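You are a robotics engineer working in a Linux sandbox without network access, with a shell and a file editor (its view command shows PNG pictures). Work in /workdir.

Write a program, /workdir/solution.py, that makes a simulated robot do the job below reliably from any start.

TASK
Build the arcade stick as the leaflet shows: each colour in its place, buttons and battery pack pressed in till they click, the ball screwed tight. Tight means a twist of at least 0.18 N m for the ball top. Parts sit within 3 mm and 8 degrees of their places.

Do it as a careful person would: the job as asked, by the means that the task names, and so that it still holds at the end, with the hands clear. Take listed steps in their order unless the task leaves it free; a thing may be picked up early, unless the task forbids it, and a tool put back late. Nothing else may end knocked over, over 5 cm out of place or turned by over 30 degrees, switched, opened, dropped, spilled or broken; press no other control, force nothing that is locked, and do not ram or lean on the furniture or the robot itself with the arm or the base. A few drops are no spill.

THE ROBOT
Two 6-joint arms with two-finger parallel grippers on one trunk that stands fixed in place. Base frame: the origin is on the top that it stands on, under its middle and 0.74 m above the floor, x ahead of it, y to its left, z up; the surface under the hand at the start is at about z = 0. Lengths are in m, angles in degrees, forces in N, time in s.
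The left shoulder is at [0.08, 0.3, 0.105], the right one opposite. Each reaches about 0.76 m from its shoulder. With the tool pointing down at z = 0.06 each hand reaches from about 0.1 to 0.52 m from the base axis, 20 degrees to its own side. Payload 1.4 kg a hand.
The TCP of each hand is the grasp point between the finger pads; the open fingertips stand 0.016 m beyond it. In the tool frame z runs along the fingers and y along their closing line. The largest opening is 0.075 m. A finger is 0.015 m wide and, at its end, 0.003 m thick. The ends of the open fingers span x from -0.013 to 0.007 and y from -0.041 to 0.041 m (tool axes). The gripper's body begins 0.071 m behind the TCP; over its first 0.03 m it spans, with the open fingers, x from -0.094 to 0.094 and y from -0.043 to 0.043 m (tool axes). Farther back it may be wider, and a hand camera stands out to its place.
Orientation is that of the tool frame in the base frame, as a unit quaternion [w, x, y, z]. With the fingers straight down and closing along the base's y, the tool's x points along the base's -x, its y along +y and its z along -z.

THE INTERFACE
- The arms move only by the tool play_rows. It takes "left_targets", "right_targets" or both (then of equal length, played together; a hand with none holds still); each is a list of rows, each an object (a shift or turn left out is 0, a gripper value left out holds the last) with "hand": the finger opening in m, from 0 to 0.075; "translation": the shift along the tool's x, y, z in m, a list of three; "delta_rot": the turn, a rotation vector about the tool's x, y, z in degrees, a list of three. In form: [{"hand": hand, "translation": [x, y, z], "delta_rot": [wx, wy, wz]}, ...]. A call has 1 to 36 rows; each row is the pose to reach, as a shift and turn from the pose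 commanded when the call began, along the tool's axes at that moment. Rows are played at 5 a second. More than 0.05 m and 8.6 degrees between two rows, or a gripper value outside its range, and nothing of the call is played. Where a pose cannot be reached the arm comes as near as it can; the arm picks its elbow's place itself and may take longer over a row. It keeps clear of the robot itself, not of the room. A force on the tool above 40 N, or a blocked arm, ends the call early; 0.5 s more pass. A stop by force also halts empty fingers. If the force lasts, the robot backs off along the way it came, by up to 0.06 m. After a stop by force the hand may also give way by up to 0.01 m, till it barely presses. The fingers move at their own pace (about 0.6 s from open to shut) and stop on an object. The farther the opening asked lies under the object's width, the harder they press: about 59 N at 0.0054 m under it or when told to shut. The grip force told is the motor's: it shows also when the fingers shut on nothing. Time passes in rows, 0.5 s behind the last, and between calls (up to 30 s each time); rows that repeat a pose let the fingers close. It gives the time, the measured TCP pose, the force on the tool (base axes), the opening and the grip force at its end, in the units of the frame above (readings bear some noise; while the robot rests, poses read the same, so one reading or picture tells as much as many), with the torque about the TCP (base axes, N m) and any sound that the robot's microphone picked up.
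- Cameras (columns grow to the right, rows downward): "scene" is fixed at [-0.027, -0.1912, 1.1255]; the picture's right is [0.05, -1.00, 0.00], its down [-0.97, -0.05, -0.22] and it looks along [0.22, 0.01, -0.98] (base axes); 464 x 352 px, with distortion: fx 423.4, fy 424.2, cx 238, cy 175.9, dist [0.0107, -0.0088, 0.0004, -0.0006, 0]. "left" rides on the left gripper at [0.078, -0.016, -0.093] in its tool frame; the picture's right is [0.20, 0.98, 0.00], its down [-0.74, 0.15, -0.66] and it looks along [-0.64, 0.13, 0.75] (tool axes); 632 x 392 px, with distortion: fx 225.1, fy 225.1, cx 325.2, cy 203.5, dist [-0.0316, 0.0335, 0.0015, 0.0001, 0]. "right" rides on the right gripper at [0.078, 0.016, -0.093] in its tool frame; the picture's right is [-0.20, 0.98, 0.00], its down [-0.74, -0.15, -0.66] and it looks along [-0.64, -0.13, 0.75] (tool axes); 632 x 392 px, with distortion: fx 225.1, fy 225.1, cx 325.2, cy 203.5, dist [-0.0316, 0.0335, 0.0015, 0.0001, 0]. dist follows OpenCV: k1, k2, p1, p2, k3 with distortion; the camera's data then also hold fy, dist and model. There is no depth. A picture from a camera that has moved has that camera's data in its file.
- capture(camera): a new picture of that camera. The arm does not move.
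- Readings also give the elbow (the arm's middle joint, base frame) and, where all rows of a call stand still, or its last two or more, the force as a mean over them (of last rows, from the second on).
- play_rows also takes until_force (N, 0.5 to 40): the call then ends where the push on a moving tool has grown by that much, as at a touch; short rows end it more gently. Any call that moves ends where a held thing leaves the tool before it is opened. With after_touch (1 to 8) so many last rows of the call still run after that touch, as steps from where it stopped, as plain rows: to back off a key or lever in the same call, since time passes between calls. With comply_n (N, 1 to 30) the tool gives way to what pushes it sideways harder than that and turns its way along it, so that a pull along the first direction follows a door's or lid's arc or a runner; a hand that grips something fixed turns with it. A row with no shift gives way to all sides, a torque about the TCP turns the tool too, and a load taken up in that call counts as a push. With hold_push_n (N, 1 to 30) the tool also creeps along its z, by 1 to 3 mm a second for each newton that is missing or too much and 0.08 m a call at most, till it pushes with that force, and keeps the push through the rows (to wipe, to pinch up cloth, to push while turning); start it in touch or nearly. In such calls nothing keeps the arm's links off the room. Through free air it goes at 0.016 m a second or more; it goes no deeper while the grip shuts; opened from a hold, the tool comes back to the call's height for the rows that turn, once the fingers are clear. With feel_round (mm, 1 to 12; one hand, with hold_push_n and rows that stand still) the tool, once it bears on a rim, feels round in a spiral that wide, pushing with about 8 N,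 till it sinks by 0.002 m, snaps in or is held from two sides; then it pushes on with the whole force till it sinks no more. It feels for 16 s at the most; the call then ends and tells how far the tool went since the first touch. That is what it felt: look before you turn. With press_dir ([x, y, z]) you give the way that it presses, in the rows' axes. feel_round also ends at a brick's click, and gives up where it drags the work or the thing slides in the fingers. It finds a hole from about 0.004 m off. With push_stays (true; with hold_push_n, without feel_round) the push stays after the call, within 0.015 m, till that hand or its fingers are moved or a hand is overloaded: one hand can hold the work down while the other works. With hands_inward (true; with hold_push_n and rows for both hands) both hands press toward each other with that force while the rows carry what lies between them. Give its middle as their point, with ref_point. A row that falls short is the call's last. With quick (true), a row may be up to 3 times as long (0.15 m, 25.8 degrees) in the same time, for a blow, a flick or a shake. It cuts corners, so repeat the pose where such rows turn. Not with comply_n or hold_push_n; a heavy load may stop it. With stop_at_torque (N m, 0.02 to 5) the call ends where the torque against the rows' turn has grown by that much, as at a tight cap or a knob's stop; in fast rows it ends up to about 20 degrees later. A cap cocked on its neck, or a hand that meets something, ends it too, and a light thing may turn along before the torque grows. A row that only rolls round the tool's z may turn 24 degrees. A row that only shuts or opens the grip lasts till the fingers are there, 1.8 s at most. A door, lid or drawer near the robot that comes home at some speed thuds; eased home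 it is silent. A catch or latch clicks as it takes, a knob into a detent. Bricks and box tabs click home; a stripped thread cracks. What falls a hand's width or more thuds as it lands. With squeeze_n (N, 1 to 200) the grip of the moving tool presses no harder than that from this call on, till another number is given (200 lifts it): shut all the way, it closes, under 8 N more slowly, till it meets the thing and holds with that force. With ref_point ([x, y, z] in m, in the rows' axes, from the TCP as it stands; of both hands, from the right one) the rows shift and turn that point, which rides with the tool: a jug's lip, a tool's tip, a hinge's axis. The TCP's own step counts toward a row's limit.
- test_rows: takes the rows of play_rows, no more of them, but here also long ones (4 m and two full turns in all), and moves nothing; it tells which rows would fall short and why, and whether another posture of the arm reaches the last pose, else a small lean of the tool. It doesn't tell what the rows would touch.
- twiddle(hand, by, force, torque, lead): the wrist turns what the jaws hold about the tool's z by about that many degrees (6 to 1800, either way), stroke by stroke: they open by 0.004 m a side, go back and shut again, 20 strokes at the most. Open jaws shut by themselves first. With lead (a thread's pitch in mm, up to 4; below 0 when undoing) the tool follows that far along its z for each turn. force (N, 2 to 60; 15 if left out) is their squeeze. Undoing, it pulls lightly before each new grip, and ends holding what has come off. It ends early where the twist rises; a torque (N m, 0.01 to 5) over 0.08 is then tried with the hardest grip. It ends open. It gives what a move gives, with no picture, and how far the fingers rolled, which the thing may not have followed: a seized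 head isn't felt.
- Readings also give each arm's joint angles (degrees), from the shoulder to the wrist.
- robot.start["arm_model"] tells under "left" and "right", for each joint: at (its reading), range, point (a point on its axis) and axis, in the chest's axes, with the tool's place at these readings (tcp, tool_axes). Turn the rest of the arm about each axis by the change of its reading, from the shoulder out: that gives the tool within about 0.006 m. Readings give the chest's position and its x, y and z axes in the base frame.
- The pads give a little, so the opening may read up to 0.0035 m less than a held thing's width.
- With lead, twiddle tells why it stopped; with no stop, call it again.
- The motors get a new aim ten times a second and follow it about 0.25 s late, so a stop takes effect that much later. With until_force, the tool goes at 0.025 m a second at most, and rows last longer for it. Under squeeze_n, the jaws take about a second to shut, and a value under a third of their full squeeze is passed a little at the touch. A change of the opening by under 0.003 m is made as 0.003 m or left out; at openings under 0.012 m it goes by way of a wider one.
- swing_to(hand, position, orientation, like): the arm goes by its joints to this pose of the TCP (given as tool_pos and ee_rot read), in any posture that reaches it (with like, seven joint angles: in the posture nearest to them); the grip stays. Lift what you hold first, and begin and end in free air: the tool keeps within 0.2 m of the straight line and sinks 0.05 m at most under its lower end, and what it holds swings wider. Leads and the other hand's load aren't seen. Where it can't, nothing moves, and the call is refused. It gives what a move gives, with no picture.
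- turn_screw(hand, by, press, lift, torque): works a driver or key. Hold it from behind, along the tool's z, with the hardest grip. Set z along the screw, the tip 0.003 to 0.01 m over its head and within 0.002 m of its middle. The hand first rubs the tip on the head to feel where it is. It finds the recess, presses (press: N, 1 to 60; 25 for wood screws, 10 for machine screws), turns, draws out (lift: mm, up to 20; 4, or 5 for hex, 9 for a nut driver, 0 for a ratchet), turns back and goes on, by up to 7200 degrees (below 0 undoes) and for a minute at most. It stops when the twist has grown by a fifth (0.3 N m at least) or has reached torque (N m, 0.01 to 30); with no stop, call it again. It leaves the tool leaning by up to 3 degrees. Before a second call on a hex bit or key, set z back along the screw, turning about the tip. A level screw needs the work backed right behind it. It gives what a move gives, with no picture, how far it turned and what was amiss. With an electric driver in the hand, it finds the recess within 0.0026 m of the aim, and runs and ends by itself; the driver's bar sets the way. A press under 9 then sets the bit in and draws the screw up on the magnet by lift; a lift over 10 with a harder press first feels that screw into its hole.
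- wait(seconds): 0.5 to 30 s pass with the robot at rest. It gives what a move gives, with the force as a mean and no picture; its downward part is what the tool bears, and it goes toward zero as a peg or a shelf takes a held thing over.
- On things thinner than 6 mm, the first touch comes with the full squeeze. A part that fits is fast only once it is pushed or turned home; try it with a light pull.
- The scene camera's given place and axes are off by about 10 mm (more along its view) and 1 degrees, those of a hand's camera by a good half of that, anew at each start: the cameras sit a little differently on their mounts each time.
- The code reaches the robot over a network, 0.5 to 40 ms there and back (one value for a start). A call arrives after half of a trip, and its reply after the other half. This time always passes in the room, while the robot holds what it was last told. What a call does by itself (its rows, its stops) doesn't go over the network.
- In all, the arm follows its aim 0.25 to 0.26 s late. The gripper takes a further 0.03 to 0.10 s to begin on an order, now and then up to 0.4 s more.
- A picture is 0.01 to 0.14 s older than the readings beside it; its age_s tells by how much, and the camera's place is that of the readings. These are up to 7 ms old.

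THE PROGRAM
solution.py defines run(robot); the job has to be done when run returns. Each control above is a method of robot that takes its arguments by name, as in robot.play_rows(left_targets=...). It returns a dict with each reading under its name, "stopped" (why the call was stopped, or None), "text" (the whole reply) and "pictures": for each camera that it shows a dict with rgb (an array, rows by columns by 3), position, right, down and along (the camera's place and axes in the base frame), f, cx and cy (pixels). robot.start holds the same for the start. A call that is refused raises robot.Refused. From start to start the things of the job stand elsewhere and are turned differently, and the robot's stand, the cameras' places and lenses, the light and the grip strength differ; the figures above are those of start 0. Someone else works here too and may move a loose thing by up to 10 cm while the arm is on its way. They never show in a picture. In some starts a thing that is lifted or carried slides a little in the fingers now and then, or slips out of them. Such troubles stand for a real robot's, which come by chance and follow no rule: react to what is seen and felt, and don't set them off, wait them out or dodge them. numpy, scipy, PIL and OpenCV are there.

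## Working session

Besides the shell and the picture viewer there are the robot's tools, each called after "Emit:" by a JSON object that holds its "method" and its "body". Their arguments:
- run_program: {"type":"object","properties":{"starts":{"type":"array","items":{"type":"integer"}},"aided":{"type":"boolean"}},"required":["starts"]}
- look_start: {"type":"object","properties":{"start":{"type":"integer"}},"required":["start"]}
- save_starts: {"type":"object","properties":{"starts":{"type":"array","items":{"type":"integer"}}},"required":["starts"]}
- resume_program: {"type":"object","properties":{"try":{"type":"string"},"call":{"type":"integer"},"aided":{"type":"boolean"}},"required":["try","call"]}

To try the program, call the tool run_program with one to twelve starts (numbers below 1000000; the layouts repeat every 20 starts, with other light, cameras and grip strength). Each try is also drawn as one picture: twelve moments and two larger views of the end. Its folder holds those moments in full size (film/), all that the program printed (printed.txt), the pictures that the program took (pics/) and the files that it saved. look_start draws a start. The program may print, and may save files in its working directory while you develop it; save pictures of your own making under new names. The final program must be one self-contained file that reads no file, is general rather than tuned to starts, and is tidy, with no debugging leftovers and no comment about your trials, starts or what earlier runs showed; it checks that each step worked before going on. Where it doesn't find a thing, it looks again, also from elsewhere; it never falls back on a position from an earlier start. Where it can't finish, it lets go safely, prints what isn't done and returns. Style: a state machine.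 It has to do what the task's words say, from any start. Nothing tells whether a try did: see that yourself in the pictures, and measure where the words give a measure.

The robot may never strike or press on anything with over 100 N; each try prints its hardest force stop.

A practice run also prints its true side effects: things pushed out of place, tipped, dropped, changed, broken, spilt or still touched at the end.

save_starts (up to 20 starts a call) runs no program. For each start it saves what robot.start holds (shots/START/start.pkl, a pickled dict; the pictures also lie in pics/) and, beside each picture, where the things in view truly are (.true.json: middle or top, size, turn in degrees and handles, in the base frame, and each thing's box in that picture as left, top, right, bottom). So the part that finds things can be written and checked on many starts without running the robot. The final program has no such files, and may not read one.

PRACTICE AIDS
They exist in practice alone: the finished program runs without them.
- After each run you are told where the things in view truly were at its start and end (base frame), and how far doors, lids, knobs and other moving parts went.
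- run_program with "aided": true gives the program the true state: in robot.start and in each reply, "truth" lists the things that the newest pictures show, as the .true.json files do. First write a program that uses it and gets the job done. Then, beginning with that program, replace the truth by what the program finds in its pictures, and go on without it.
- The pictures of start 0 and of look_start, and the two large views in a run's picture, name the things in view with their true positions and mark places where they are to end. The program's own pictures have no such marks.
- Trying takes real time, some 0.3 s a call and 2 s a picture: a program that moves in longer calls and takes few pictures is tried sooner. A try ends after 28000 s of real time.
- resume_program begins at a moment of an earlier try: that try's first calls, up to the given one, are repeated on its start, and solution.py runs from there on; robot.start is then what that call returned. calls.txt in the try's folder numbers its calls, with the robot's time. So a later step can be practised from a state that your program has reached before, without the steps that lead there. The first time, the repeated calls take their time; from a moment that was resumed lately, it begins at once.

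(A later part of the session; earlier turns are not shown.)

View /workdir/v/a.png

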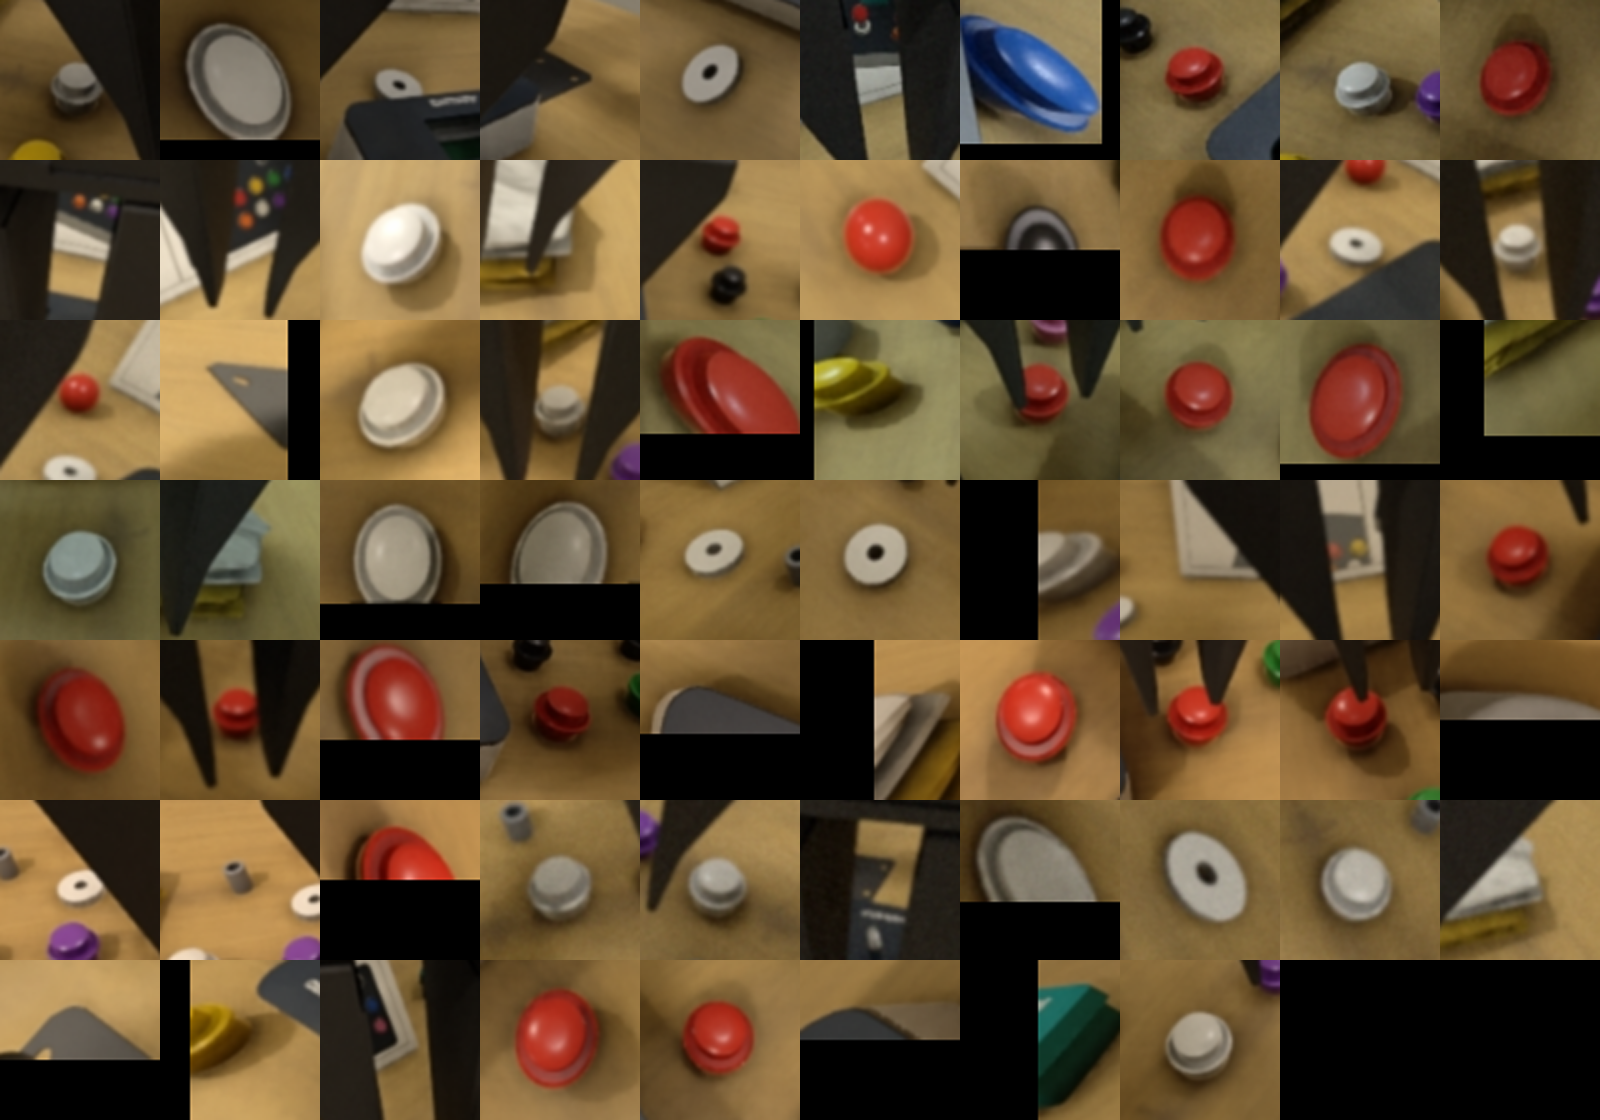

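```bash
cd /workdir; ls; cat mk.sh; wc -l src/*.py; cat src/s1.py src/s2.py
```

```text
S.py
ba1.pkl
ba1.py
ba2.py
base.py
cal.pkl
chk.py
dl.py
e1.py
e2.py
e3.py
e4.py
fr.py
lay.py
mk.sh
pics
runs
sc.py
shots
show.py
solution.py
src
start0
t.py
v
vis0.py
#!/bin/bash
# usage: mk.sh [extra files...]  -> S.py (library) and solution.py (with harness)
cd /workdir; cat src/s[0-9].py > S.py; [ -f src/tmp.py ] && cat src/tmp.py >> S.py
cat S.py "$@" src/dev.py > solution.py; python -c "import solution"
   42 src/dev.py
  134 src/s1.py
  120 src/s2.py
  344 src/s3.py
  178 src/s4.py
   75 src/s5.py
   58 src/s6.py
   30 src/x1.py
  981 total
"""Builds the arcade stick: buttons, battery pack, dust cover, sleeve and ball top.

Lengths are in metres, angles in degrees, poses are 4 x 4 matrices in the base frame.
"""
import functools
import itertools
from dataclasses import dataclass

import cv2
import numpy as np
from scipy import ndimage
from scipy.optimize import least_squares
from scipy.spatial.transform import Rotation

MM = 0.001


# ---------------------------------------------------------------- geometry

def shift(x=0.0, y=0.0, z=0.0):
    pose = np.eye(4)
    pose[:3, 3] = x, y, z
    return pose


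def turn(axis, degrees):
    i, j = {"x": (1, 2), "y": (2, 0), "z": (0, 1)}[axis]
    pose = np.eye(4)
    pose[i, i] = pose[j, j] = np.cos(np.radians(degrees))
    pose[j, i] = np.sin(np.radians(degrees))
    pose[i, j] = -pose[j, i]
    return pose


def inv(pose):
    return np.linalg.inv(pose)


def carry(pose, points):
    return points @ pose[:3, :3].T + pose[:3, 3]


def from_step(step):
    """Pose from a shift and a rotation vector."""
    pose = shift(*step[:3])
    pose[:3, :3] = cv2.Rodrigues(np.radians(np.asarray(step[3:], float)))[0]
    return pose


def to_step(pose):
    return np.r_[pose[:3, 3], Rotation.from_matrix(pose[:3, :3]).as_rotvec(degrees=True)]


def yaw_of(pose):
    return np.degrees(np.arctan2(pose[1, 0], pose[0, 0]))


def tilt_of(pose):
    return np.degrees(np.arccos(np.clip(pose[2, 2], -1, 1)))


def wrap(degrees, period=360):
    return (degrees + period / 2) % period - period / 2


def apart(a, b):
    """Level distance between two poses."""
    return np.hypot(*(a[:2, 3] - b[:2, 3]))


DOWN = turn("y", 180)
SIDES = {"left": -1, "right": 1}
UPPER_ARM, FOREARM, WRIST, ELBOW_CRANK = 0.264, 0.2523, 0.074, 13.77
FLANGE_TO_TCP = shift(0.044, 0, 0.1663)
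JOINT_LOW = np.array([-148, -88, 20, -87, 2, -117])
JOINT_HIGH = np.array([173, 118, 175, 87, 178, 117])


def foot(side):
    return shift(0.06, -0.3 * side, 0.105)


def links(side, q):
    """Frames of the shoulder, the elbow, the two wrist joints and the TCP."""
    shoulder = foot(side) @ turn("z", side * q[0]) @ shift(0.02) @ turn("y", q[1])
    elbow = shoulder @ shift(z=UPPER_ARM) @ turn("y", q[2] - ELBOW_CRANK)
    wrist = elbow @ shift(z=FOREARM) @ turn("y", q[3] + ELBOW_CRANK)
    flange = wrist @ shift(z=WRIST) @ turn("x", side * (q[4] - 90)) @ turn("z", side * q[5])
    return shoulder, elbow, wrist, flange, flange @ FLANGE_TO_TCP


def forward(side, q):
    return links(side, q)[-1]


def stance_of(side, tool):
    """A TCP pose as the flange's place, its pitch, and its lean and roll in the wrist."""
    flange = tool @ inv(FLANGE_TO_TCP)
    x, y = flange[:2, 3] - foot(side)[:2, 3]
    m = turn("z", -np.degrees(np.arctan2(y, x))) @ flange
    angles = np.degrees([np.arctan2(m[0, 2], m[2, 2]) % (2 * np.pi), -np.arcsin(m[1, 2]), np.arctan2(m[1, 0], m[1, 1])])
    return np.r_[flange[:3, 3], angles]


def joints_at(side, stance):
    """Joint angles for a stance; beyond its reach the elbow comes out past its range."""
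    x, y, z = stance[:3] - foot(side)[:3, 3]
    pitch, lean, roll = stance[3:]
    out, up = np.hypot(x, y) - 0.02 - WRIST * np.sin(np.radians(pitch)), z - WRIST * np.cos(np.radians(pitch))
    bend = np.arccos(np.clip((out ** 2 + up ** 2 - UPPER_ARM ** 2 - FOREARM ** 2) / (2 * UPPER_ARM * FOREARM), -1, 1))
    lift = np.degrees(np.arctan2(out, up) - np.arctan2(FOREARM * np.sin(bend), UPPER_ARM + FOREARM * np.cos(bend)))
    elbow = np.degrees(bend) + ELBOW_CRANK
    return np.array([side * np.degrees(np.arctan2(y, x)), lift, elbow, pitch - lift - elbow, 90 + side * lean, side * roll])


def eased_joints(side, stance):
    """Joint angles for a stance, the hand pitched forward as far as the wrist's range demands."""
    stance = stance.copy()
    for _ in range(40):
        q = joints_at(side, stance)
        if q[3] < JOINT_HIGH[3] - 2 and q[2] > JOINT_LOW[2] + 8:
            break
        stance[3] -= 1
    return q


def inverse(side, tool):
    return joints_at(side, stance_of(side, tool))


def joint_room(q):
    """Degrees left to the nearest end of a joint's range."""
    return min((q - JOINT_LOW).min(), (JOINT_HIGH - q).min())


# ---------------------------------------------------------------- the kit and the gripper

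def lathe(*profile, sides=40):
    """Corners of a convex turned body, from (radius, height) pairs in mm."""
    angle = np.linspace(0, 2 * np.pi, sides, endpoint=False)
    return np.vstack([np.c_[r * np.cos(angle), r * np.sin(angle), np.full(sides, z)] for r, z in profile]) * MM


def slab(length, width, corner, *heights):
    """Corners of a box with rounded upright edges, from sizes in mm."""
    rim = lathe((corner, 0), sides=24) @ turn("z", 7.5)[:3, :3].T
    rim[:, :2] += np.sign(rim[:, :2]) * (np.array([length, width]) / 2 - corner) * MM
    return np.vstack([rim + [0, 0, z * MM] for z in heights])


@dataclass(frozen=True, eq=False)
class Kind:
    """Shape of a part and how to hold it; its frame is at the middle of its underside."""
    pieces: tuple       # convex pieces
    width: float        # between the jaws
    tips: float         # height of the fingertips on the part
    sunk: float = 0.0   # depth of its underside below the panel when it is home

    @property
    def height(self):
        return max(piece[:, 2].max() for piece in self.pieces)

    @property
    def radius(self):
        return max(np.hypot(piece[:, 0], piece[:, 1]).max() for piece in self.pieces)


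def button(body, flange, plunger):
    pieces = (lathe((body - 1.2, 0), (body, 2), (body, 16)),
              lathe((flange, 16), (flange, 18), (flange - 1.2, 19.3)),
              lathe((plunger, 19), (plunger, 27.5), (plunger / 2, 28.6)))
    return Kind(pieces, 2 * plunger * MM, 20.5 * MM, 16 * MM)


BIG_BUTTON, SMALL_BUTTON = button(14.5, 17, 12.2), button(11.5, 14, 9.2)
PACK = Kind((slab(56, 30, 1, 0, 20), np.vstack([slab(62, 36, 1, 20, 30), slab(58, 32, 1, 32)])), 36 * MM, 22.5 * MM, 20 * MM)
COVER = Kind((lathe((18, 0), (18, 7), (6, 8)),), 36 * MM, 2 * MM)
SLEEVE = Kind((lathe((8.3, 0), (8.3, 22)),), 16.6 * MM, 9 * MM, -8 * MM)
BALL = Kind((lathe(*[(17.5 * np.cos(a), 13.5 + 17.5 * np.sin(a)) for a in np.radians(np.arange(-50, 90, 10))]),),
            35 * MM, 4 * MM, -30 * MM)

# The case's frame is at the middle of its panel, x to the player's right.
PANEL_HEIGHT, PANEL_THICKNESS = 48 * MM, 3 * MM
PANEL = slab(300, 180, 14, 0)
SHAFT = (-95, -22)
SHAFT_LENGTH = 40 * MM
SHAFT_BODY = lathe((4.5, 0), (4.5, SHAFT_LENGTH / MM), sides=16) + np.r_[SHAFT, 0] * MM

# The leaflet's steps: name, kind, colour and place on the panel in mm.
LEAFLET = (
    ("red button", BIG_BUTTON, "red", (-12, 4)),
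    ("yellow button", BIG_BUTTON, "yellow", (32, 14)),
    ("green button", BIG_BUTTON, "green", (76, 14)),
    ("blue button", BIG_BUTTON, "blue", (120, 8)),
    ("orange button", BIG_BUTTON, "orange", (-12, -42)),
    ("white button", BIG_BUTTON, "white", (32, -32)),
    ("purple button", BIG_BUTTON, "purple", (76, -32)),
    ("pink button", BIG_BUTTON, "pink", (120, -38)),
    ("battery pack", PACK, "teal", (-75, 56)),
    ("select button", SMALL_BUTTON, "black", (62, 63)),
    ("start button", SMALL_BUTTON, "black", (108, 63)),
    ("dust cover", COVER, "white", SHAFT),
    ("sleeve", SLEEVE, "grey", SHAFT),
    ("ball top", BALL, "red", SHAFT),
)
HOLES = {BIG_BUTTON: lathe((15, 0), sides=24), SMALL_BUTTON: lathe((12, 0), sides=20), PACK: slab(57, 31, 0.5, 0)}


class Part:
    """One of the kit's parts: where it belongs, and where it was last seen."""

    def __init__(self, name, kind, colour, place):
        self.name, self.kind, self.colour = name, kind, colour
        self.home = shift(place[0] * MM, place[1] * MM, -kind.sunk)
        self.pose = self.last_seen = None
        self.done = False


# One finger in the tool frame, y counted from its pad.
TIP = 16 * MM
FINGER = np.array([[7, 0, 16], [7, 2.35, 16], [7.75, 6.92, -11.5], [8.36, 18.4, -40],
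                   [-5.15, -0.1, 16], [-41.3, 1.6, -25], [-5.15, 2.35, 16]]) * MM
FINGER_ROOT = np.array([[8, 0, -11.5], [8, 7, -11.5], [-29, 0, -11.5], [-29, 7, -11.5],
                        [10, -1, -58], [10, 26, -48], [10, 26, -58], [-75, 0, -62], [-75, 26, -62]]) * MM
PALM = np.array(list(itertools.product((-94, -8), (-58, 58), (-62, -130)))) * MM
CAMERA = np.array(list(itertools.product((55, 100), (-42, 42), (-78, -130)))) * MM
WRIST_MOTOR = np.array(list(itertools.product((-115, -80, -45), (-38, 0, 38), (WRIST / MM + 35,)))) * MM


@functools.lru_cache
def hand_points(opening):
    """Points on the underside of the hand, in the tool frame."""
    points = []
    for z, back, thick in ((16, -13, 3), (2, -20, 5), (-12, -32, 7), (-26, -45, 13), (-40, -60, 19), (-50, -75, 26)):
        across = np.linspace(back, 8, 2 + (8 - back) // 18)
        points += itertools.product(across, [sign * (opening / MM / 2 + y) for sign in (-1, 1) for y in (0, thick)], [z])
    points += itertools.product(np.linspace(-96, -8, 5), np.linspace(-52, 52, 5), [-62])
    points += itertools.product(np.linspace(30, 98, 4), np.linspace(-32, 32, 3), [-71])
    return np.array(points) * MM


def fingers(opening):
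    """Convex pieces of both fingers in the tool frame."""
    point = np.vstack([FINGER[[0, 1, 4, 6]], FINGER_ROOT[:4]])
    return [(piece + [0, opening / 2, 0]) * [1, sign, 1] for piece in (point, FINGER_ROOT) for sign in (-1, 1)]


def camera_mount(side):
    """Nominal pose of a hand's camera in its tool frame."""
    axes = np.array([[-0.2 * side, 0.98, 0], [-0.7395, -0.151 * side, -0.656], [-0.643, -0.1325 * side, 0.754]])
    pose = shift(0.0776, 0.016 * side, -0.0938)
    pose[:3, :3] = Rotation.from_matrix(axes.T).as_matrix()
    return pose
```

```bash
cd /workdir; cat src/s3.py
```

```text
# ---------------------------------------------------------------- pictures

NEUTRAL = (-0.16, 0.42)   # log(red / green) and log(blue / green) of a grey thing, the table's taken off
HUES = {"red": (-44, 8, 0.6), "pink": (8, 43, 0.36), "purple": (43, 85, 0.5), "blue": (105, 156, 0.45), "teal": (156, 200, 0.45),
        "green": (200, 252, 0.55), "yellow": (262, 285, 1.15), "orange": (285, 316, 1.05)}


class View:
    """A picture, its colours divided by the table's, with the lens and the pose of its camera."""

    def __init__(self, picture, wood=None):
        self.focal = np.array([picture["f"], picture.get("fy", picture["f"])])
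        self.centre = np.array([picture["cx"], picture["cy"]])
        self.dist = np.array(picture.get("dist", np.zeros(5)), float)
        self.pose = shift(*picture["position"])
        axes = np.array([picture["right"], picture["down"], picture["along"]], float)
        self.pose[:3, :3] = Rotation.from_matrix(axes.T).as_matrix()
        rgb = cv2.GaussianBlur(picture["rgb"].astype(np.float32), (0, 0), 0.7)
        self.wood = table_colour(rgb) if wood is None else wood
        self.rgb = rgb / self.wood
        self.hidden = np.zeros(rgb.shape[:2], np.uint8)

    def colours(self):
        """Masks of the table and of the kit's colours; white, grey and black share one."""
        r, g, b = np.moveaxis(cv2.GaussianBlur(self.rgb, (0, 0), 0.8) + 0.03, 2, 0)
        red, blue = np.log(r / g), np.log(b / g)
        hue, strength = np.degrees(np.arctan2(blue - NEUTRAL[1], red - NEUTRAL[0])), np.hypot(red - NEUTRAL[0], blue - NEUTRAL[1])
        masks = {name: ((hue - low) % 360 < high - low) & (strength > least) for name, (low, high, least) in HUES.items()}
        masks["wood"] = (red > -0.09) & (red < 0.22) & (blue > -0.6) & (blue < 0.15) & (g > 0.28)
        masks["plain"] = ((strength < 0.3) | ((g < 0.28) & (strength < 0.7))) & ~masks["wood"]
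        return masks

    def table(self):
        """Mask of the wider stretches of wood."""
        mask = cv2.morphologyEx((self.colours["wood"] & (self.hidden == 0)).astype(np.uint8), cv2.MORPH_OPEN, disc(2))
        _, labels, stats, _ = cv2.connectedComponentsWithStats(mask)
        return (stats[:, cv2.CC_STAT_AREA] > 1200)[labels] & (mask > 0)

    def pixels(self, points):
        """Pixels of points in the camera's frame; those behind it land far outside."""
        depth = np.maximum(points[..., 2], 1e-3)
        x, y = points[..., 0] / depth, points[..., 1] / depth
        k1, k2, p1, p2, k3 = self.dist
        r2 = np.minimum(x * x + y * y, 3.5)
        gain = 1 + r2 * (k1 + r2 * (k2 + r2 * k3))
        xy = np.clip(x * y, -2, 2)
        bent = np.stack([x * gain + 2 * p1 * xy + p2 * (r2 + 2 * np.minimum(x * x, r2)),
                         y * gain + 2 * p2 * xy + p1 * (r2 + 2 * np.minimum(y * y, r2))], -1)
        return np.clip(bent * self.focal + self.centre, -4000, 4000)

    def project(self, points):
        return self.pixels(carry(inv(self.pose), points))

    def on_level(self, pixel, height):
        """Where the ray of a pixel meets a level plane, or None."""
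        lens = np.array([[self.focal[0], 0, self.centre[0]], [0, self.focal[1], self.centre[1]], [0, 0, 1]])
        ray = self.pose[:3, :3] @ np.r_[cv2.undistortPoints(np.array([[pixel]], float), lens, self.dist).ravel(), 1]
        if ray[2] > -0.2 * np.linalg.norm(ray):
            return None
        return self.pose[:3, 3] + ray * (height - self.pose[2, 3]) / ray[2]

    def covered(self, pieces, grow=0):
        """Mask of convex pieces given in the camera's frame."""
        mask = np.zeros_like(self.hidden)
        for piece in pieces:
            if piece[:, 2].min() > 0.01:
                hull = cv2.convexHull(self.pixels(piece).astype(np.float32))
                cv2.fillConvexPoly(mask, np.round(hull * 16).astype(np.int32), 1, shift=4)
        return cv2.dilate(mask, disc(grow)) if grow else mask


def disc(radius):
    return cv2.getStructuringElement(cv2.MORPH_ELLIPSE, (2 * radius + 1,) * 2)


def sample(image, pixels, outside=None):
    """Values of an image at an array of pixels; beyond its rim the given value, else the rim's."""
    flat = pixels.reshape(-1, 2).astype(np.float32)
    grid = np.pad(flat, ((0, -len(flat) % 256 + 256), (0, 0))).reshape(-1, 256, 2)
    values = cv2.remap(image, grid, None, cv2.INTER_NEAREST if image.dtype == np.uint8 else cv2.INTER_LINEAR,
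                       borderMode=cv2.BORDER_REPLICATE if outside is None else cv2.BORDER_CONSTANT, borderValue=outside or 0)
    return values.reshape((-1,) + image.shape[2:])[:len(flat)].reshape(pixels.shape[:-1] + image.shape[2:])


def table_colour(rgb):
    """The usual colour of the wooden top: the commonest of the picture's warm colours."""
    pixels = rgb[::3, ::3].reshape(-1, 3) + 1
    warmth, redness = np.log(pixels[:, 0] / pixels[:, 2]), np.log(pixels[:, 0] / pixels[:, 1])
    wooden = (warmth > 0.5) & (warmth < 1.5) & (redness > 0.08) & (redness < 0.5) & (pixels[:, 1] > 50)
    return np.median(pixels[wooden] if wooden.sum() > 200 else pixels, axis=0).astype(np.float32)


# ---------------------------------------------------------------- fitting outlines
# An outline is an array of edge points, each with four vectors: its place, the way along the edge,
# the way out of the thing, and the mix of colours that is higher inside than outside.

DARK = -np.ones(3) / 3
NOT_RED = np.array([-1.0, 0, 0])
TONES = {"red": (0.55, -0.65, -0.1), "yellow": (0.25, 0.3, -0.7), "green": (-0.8, 0.55, 0), "blue": (-0.75, 0, 0.45),
         "orange": (0.55, -0.1, -0.6), "purple": (0, -0.8, 0.5), "pink": (0.1, -0.75, 0.65), "teal": (-0.8, 0.35, 0.15),
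         "white": (-0.45, 0, 0.8), "grey": (-1, 0, 0.6), "black": DARK}


def edge(start, end, count, outward, tone):
    places = start + np.outer((np.arange(count) + 0.5) / count, end - start)
    return np.stack(np.broadcast_arrays(places, end - start, outward, tone), 1)


def loop(corners, spacing, tone):
    """Evenly spread edge points round a convex polygon."""
    sides = np.roll(corners, -1, 0) - corners
    lengths = np.linalg.norm(sides, axis=1)
    ends = np.cumsum(lengths)
    along = np.linspace(0, ends[-1], max(12, int(ends[-1] / spacing)), endpoint=False)
    side = np.searchsorted(ends, along, side="right")
    places = corners[side] + sides[side] * (1 - (ends[side] - along) / lengths[side])[:, None]
    return np.stack(np.broadcast_arrays(places, sides[side], places - corners.mean(0), tone), 1)


def silhouette(pose, piece, spacing, tone):
    """Outline of a convex piece at a pose in the camera's frame."""
    seen = carry(pose, piece)
    if seen[:, 2].min() < 0.01:
        return np.zeros((0, 4, 3))
    hull = cv2.convexHull((1000 * seen[:, :2] / seen[:, 2:]).astype(np.float32), returnPoints=False)
    return loop(piece[hull.ravel()], spacing, tone)


def in_picture(view, pose, outline, pieces):
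    """The visible points of an outline, with their pixels and outward normals."""
    places, along, outward = (outline[:, i] for i in range(3))
    pixels = view.pixels(carry(pose, places))
    along, outward = (view.pixels(carry(pose, places + 1e-4 * way / np.linalg.norm(way, axis=1)[:, None])) - pixels
                      for way in (along, outward))
    normals = along[:, ::-1] * [1, -1] / (np.linalg.norm(along, axis=1)[:, None] + 1e-12)
    normals *= np.sign((normals * outward).sum(1))[:, None]
    visible = (sample(view.hidden, pixels + 3 * normals, 1) == 0) & (sample(view.hidden, pixels - 3 * normals, 1) == 0)
    if pieces:
        visible &= sample(view.covered([carry(pose, piece) for piece in pieces]), pixels + 2 * normals) == 0
    return outline[visible], pixels[visible], normals[visible]


def nearest_edges(view, pixels, normals, tones, reach):
    """Offset along each normal to the most telling edge, and whether there is one."""
    step = 0.5 if reach < 7 else 1.0
    offsets = np.arange(-reach - 4 * step, reach + 4.5 * step, step)
    beside = np.array([-1.0, 0, 1])[:, None] * (normals[:, None, None, ::-1] * [1, -1])
    profiles = sample(view.rgb, pixels[:, None, None] + offsets[:, None, None] * normals[:, None, None] + beside).mean(2)
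    drop = -ndimage.gaussian_filter1d((profiles * tones[:, None]).sum(2), 1.3, axis=1, order=1, mode="nearest") / step
    before, here, after, offsets = drop[:, 2:-4], drop[:, 3:-3], drop[:, 4:-2], offsets[3:-3]
    peaks = np.where((here >= before) & (here >= after) & (here > 0.01), here, 0)
    best = (np.sqrt(peaks) * np.exp(-0.5 * (offsets / reach) ** 2)).argmax(1)
    a, b, c, peak = (values[np.arange(len(best)), best] for values in (before, here, after, peaks))
    return offsets[best] + step * np.clip((a - c) / (2 * (a - 2 * b + c) - 1e-9), -1, 1), peak > 0


@dataclass
class Fit:
    pose: np.ndarray    # in the camera's frame
    hits: int           # outline points that lie on an edge of the picture
    share: float        # their share of the visible ones
    doubt: np.ndarray   # standard error of each degree of freedom


def fit_outline(sights, expected, leeway, reaches, start=None):
    """Pose in the camera's frame that lays outlines on the edges of pictures.

    sights: pairs of a view and a function that gives the outline and the hiding pieces at a pose.
    leeway: how far the pose may well differ from the expected one, along and about its own axes.
    """
    pose = expected if start is None else start
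    leeway, nudges = np.asarray(leeway, float), np.diag([1e-5] * 3 + [1e-2] * 3)
    stiffness, misses, seen = np.diag(leeway ** -2), np.zeros(0), 0
    for reach in reaches:
        matches, seen = [], 0
        for view, model in sights:
            outline, pixels, normals = in_picture(view, pose, *model(pose))
            if len(outline):
                offsets, found = nearest_edges(view, pixels, normals, outline[:, 3], reach)
                matches.append((view, outline[found, 0], (pixels + offsets[:, None] * normals)[found], normals[found]))
                seen += len(outline)
        if not matches:
            return Fit(pose, 0, 0.0, leeway)

        def miss(trial):
            return np.concatenate([((view.pixels(carry(trial, places)) - targets) * normals).sum(1)
                                   for view, places, targets, normals in matches])

        misses = miss(pose)
        slopes = np.stack([(miss(pose @ from_step(nudge)) - misses) / nudge.sum() for nudge in nudges], 1)
        off, step = to_step(inv(expected) @ pose), np.zeros(6)
        for scale in reach * np.array([0.6, 0.4, 0.25, 0.25]):
            weights = 1 / (1 + ((misses + slopes @ step) / scale) ** 2) / (0.5 + scale) ** 2
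            stiffness = slopes.T @ (slopes * weights[:, None]) + np.diag(leeway ** -2)
            step = -np.linalg.solve(stiffness, slopes.T @ (weights * misses) + off / leeway ** 2)
        pose = pose @ from_step(step)
        misses = miss(pose)
    hits = int((np.abs(misses) < 0.9).sum())
    return Fit(pose, hits, hits / max(seen, 1), np.sqrt(np.diag(np.linalg.inv(stiffness))))


def likely_poses(sights, expected, spans, counts, gap, how_many):
    """The poses of a grid round the expected one where the outlines show the best contrast."""
    axes = [np.linspace(-span, span, count) if count > 1 else [0.0] for span, count in zip(spans, counts)]
    steps = np.array(list(itertools.product(*axes)))
    poses = np.tile(np.eye(4), (len(steps), 1, 1))
    poses[:, :3, :3], poses[:, :3, 3] = Rotation.from_rotvec(steps[:, 3:], degrees=True).as_matrix(), steps[:, :3]
    poses = (expected @ poses).astype(np.float32)
    score = np.zeros(len(poses))
    for view, model in sights:
        outline, _, normals = in_picture(view, expected, *model(expected))
        every = 1 + len(outline) // 150
        outline, normals = outline[::every], normals[::every]
        smooth = cv2.GaussianBlur(view.rgb, (0, 0), gap / 2.5)
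        pixels = view.pixels(outline[:, 0].astype(np.float32) @ poses[:, :3, :3].transpose(0, 2, 1) + poses[:, None, :3, 3])
        inner, outer = sample(smooth, pixels - gap * normals), sample(smooth, pixels + gap * normals)
        score += np.tanh(((inner - outer) * outline[:, 3]).sum(2) / 0.12).sum(1)
    grid = score.reshape(counts)
    score[(grid < ndimage.maximum_filter(grid, 3)).ravel()] = -np.inf
    return [poses[i].astype(float) for i in np.argsort(-score)[:how_many]]


def finger_model(side, opening):
    """The edges of both fingers that stand out against what lies beyond them."""
    lines = []
    for sign in (-1, 1):
        corners = (FINGER + [0, opening / 2, 0]) * [1, sign, 1]
        spans = [(0, 1, 0.2, 0.8, 2, (0, 0, 1)), (1, 2, 0.05, 0.85, 8, (0, sign, 0)), (2, 3, 0.1, 0.9, 10, (0, sign, 0))]
        if opening / 2 - 0.016 * sign * side > 0.008 and opening > 0.03:
            spans += [(0, 4, 0.15, 0.85, 4, (0, 0, 1)), (4, 5, 0.05, 0.85, 14, (0, -sign, 0))]
        for a, b, begin, end, count, outward in spans:
            way = corners[b] - corners[a]
            lines.append(edge(corners[a] + begin * way, corners[a] + end * way, count, np.array(outward, float), DARK))
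    outline = np.vstack(lines)
    return lambda pose: (outline, [])


def part_model(kind, colour):
    spacing = min(2 * MM, kind.radius / 7)
    return lambda pose: (np.vstack([silhouette(pose, piece, spacing, np.array(TONES[colour])) for piece in kind.pieces]), kind.pieces)


def case_model(parts):
    """The panel's rim, its open holes and the coloured parts that sit in it."""
    rim = loop(PANEL, 8 * MM, NOT_RED)
    holes, seated = [], []
    for part in parts:
        if part.done:
            pieces = part.kind.pieces[1:] if part.kind in HOLES else part.kind.pieces
            seated += [(carry(part.home, piece), part.colour) for piece in pieces]
        elif part.kind in HOLES:
            holes.append(loop(HOLES[part.kind] + np.r_[part.home[:2, 3], 0], 4 * MM, DARK))

    def model(pose):
        lower = rim.copy()
        facing = np.cross(rim[:, 1], inv(pose)[:3, 3] - rim[:, 0])[:, 2] < 0
        lower[facing, 0, 2] -= PANEL_THICKNESS
        bright = [silhouette(pose, piece, 5 * MM, np.array(TONES[colour])) for piece, colour in seated if colour not in ("black", "grey")]
        return np.vstack([lower] + holes + bright), [piece for piece, _ in seated] + [SHAFT_BODY]

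    return model


def fit_mount(side, views):
    """Pose of a hand's camera in its tool frame, from the fingers in pictures given with their openings."""
    sights = [(view, finger_model(side, opening)) for view, opening in views]
    for view, _ in views:
        view.hidden[:] = 0
    nominal = inv(camera_mount(side))
    starts = likely_poses(sights[:4], nominal, [0.018] * 3 + [0] * 3, [21] * 3 + [1] * 3, 3, 4)
    fits = [fit_outline(sights, nominal, [0.01] * 3 + [0.25] * 3, (6, 4, 3, 2), start) for start in starts]
    return max(fits, key=lambda fit: fit.hits)


def fit_case(view, parts, case, wide):
    """Pose of the case in a hand's view, looked for close to the expected one or widely round it."""
    sights, expected = [(view, case_model(parts))], inv(view.pose) @ case
    leeway = [0.03] * 3 + [4] * 3
    if not wide:
        return fit_outline(sights, expected, leeway, (10, 6, 4, 2.5, 2))
    starts = likely_poses(sights, expected, [0.05, 0.05, 0.015, 0, 0, 9], [21, 21, 3, 1, 1, 7], 5, 6)
    fits = [fit_outline(sights, expected, leeway, (16, 12, 9, 6, 4, 2.5, 2), start) for start in starts]
    return max(fits, key=lambda fit: fit.hits)


@dataclass
class Sighting:
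    kind: Kind
    colour: str
    pose: np.ndarray
    score: float


def family(colour):
    return colour if colour in HUES else "plain"


def judge(view, kind, colour, fit):
    """How well a fitted part explains the picture, from 0 to 1, and the share of wood round it."""
    mask = view.covered([carry(fit.pose, piece) for piece in kind.pieces])
    shown = view.hidden == 0
    inside, ring = (cv2.erode(mask, disc(2)) > 0) & shown, (cv2.dilate(mask, disc(5)) > cv2.dilate(mask, disc(2))) & shown
    if inside.sum() < 15 or ring.sum() < 15 or fit.hits < 10:
        return 0.0, 0.0
    own = view.colours[family(colour)]
    low, high = {"white": (0.8, 9), "grey": (0.35, 1.3), "black": (0, 0.6)}.get(colour, (0, 9))
    fill = own[inside].mean() * (low < np.percentile(view.rgb[inside, 1], 70) < high)
    return fit.share * min(1, fill / 0.6), view.colours["wood"][ring].mean()


def fit_standing(view, kind, colour, pose, reaches=(8, 5, 3, 2)):
    """Fits a part that stands near a pose."""
    leeway = [0.01, 0.01, 0.002, 0.3, 0.3, 15 if kind is PACK else 0.01]
    return fit_outline([(view, part_model(kind, colour))], inv(view.pose) @ pose, leeway, reaches)


def detect(view, wanted, ignore):
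    """Sightings of the wanted (kind, colour) pairs on the table; ignore masks what is known to be no loose part."""
    found = []
    for name in {family(colour) for _, colour in wanted}:
        mask = cv2.morphologyEx((view.colours[name] & (view.hidden == 0) & ~ignore).astype(np.uint8), cv2.MORPH_CLOSE, disc(2))
        count, labels, stats, middles = cv2.connectedComponentsWithStats(cv2.morphologyEx(mask, cv2.MORPH_OPEN, disc(2)))
        for index in range(1, count):
            rivals = []
            for kind, colour in (pair for pair in wanted if family(pair[1]) == name):
                place = view.on_level(middles[index], 0.55 * kind.height)
                if place is None or np.linalg.norm(place - view.pose[:3, 3]) > 0.45:
                    continue
                for yaw in range(0, 180, 30) if kind is PACK else (0,):
                    pose = shift(*place[:2]) @ turn("z", yaw)
                    area = view.covered([carry(inv(view.pose) @ pose, piece) for piece in kind.pieces]).sum()
                    if 0.3 * area < stats[index, cv2.CC_STAT_AREA] < 1.5 * area:
                        fit = fit_standing(view, kind, colour, pose)
                        score, wood = judge(view, kind, colour, fit)
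                        pose = view.pose @ fit.pose
                        rivals.append(Sighting(kind, colour, pose, score * min(1, wood / 0.6) * (abs(pose[2, 3]) < 0.008)))
            if rivals:
                best = max(rivals, key=lambda rival: rival.score)
                best.margin = best.score - max([rival.score for rival in rivals if rival.kind is not best.kind], default=0)
                found.append(best)
    return found
```

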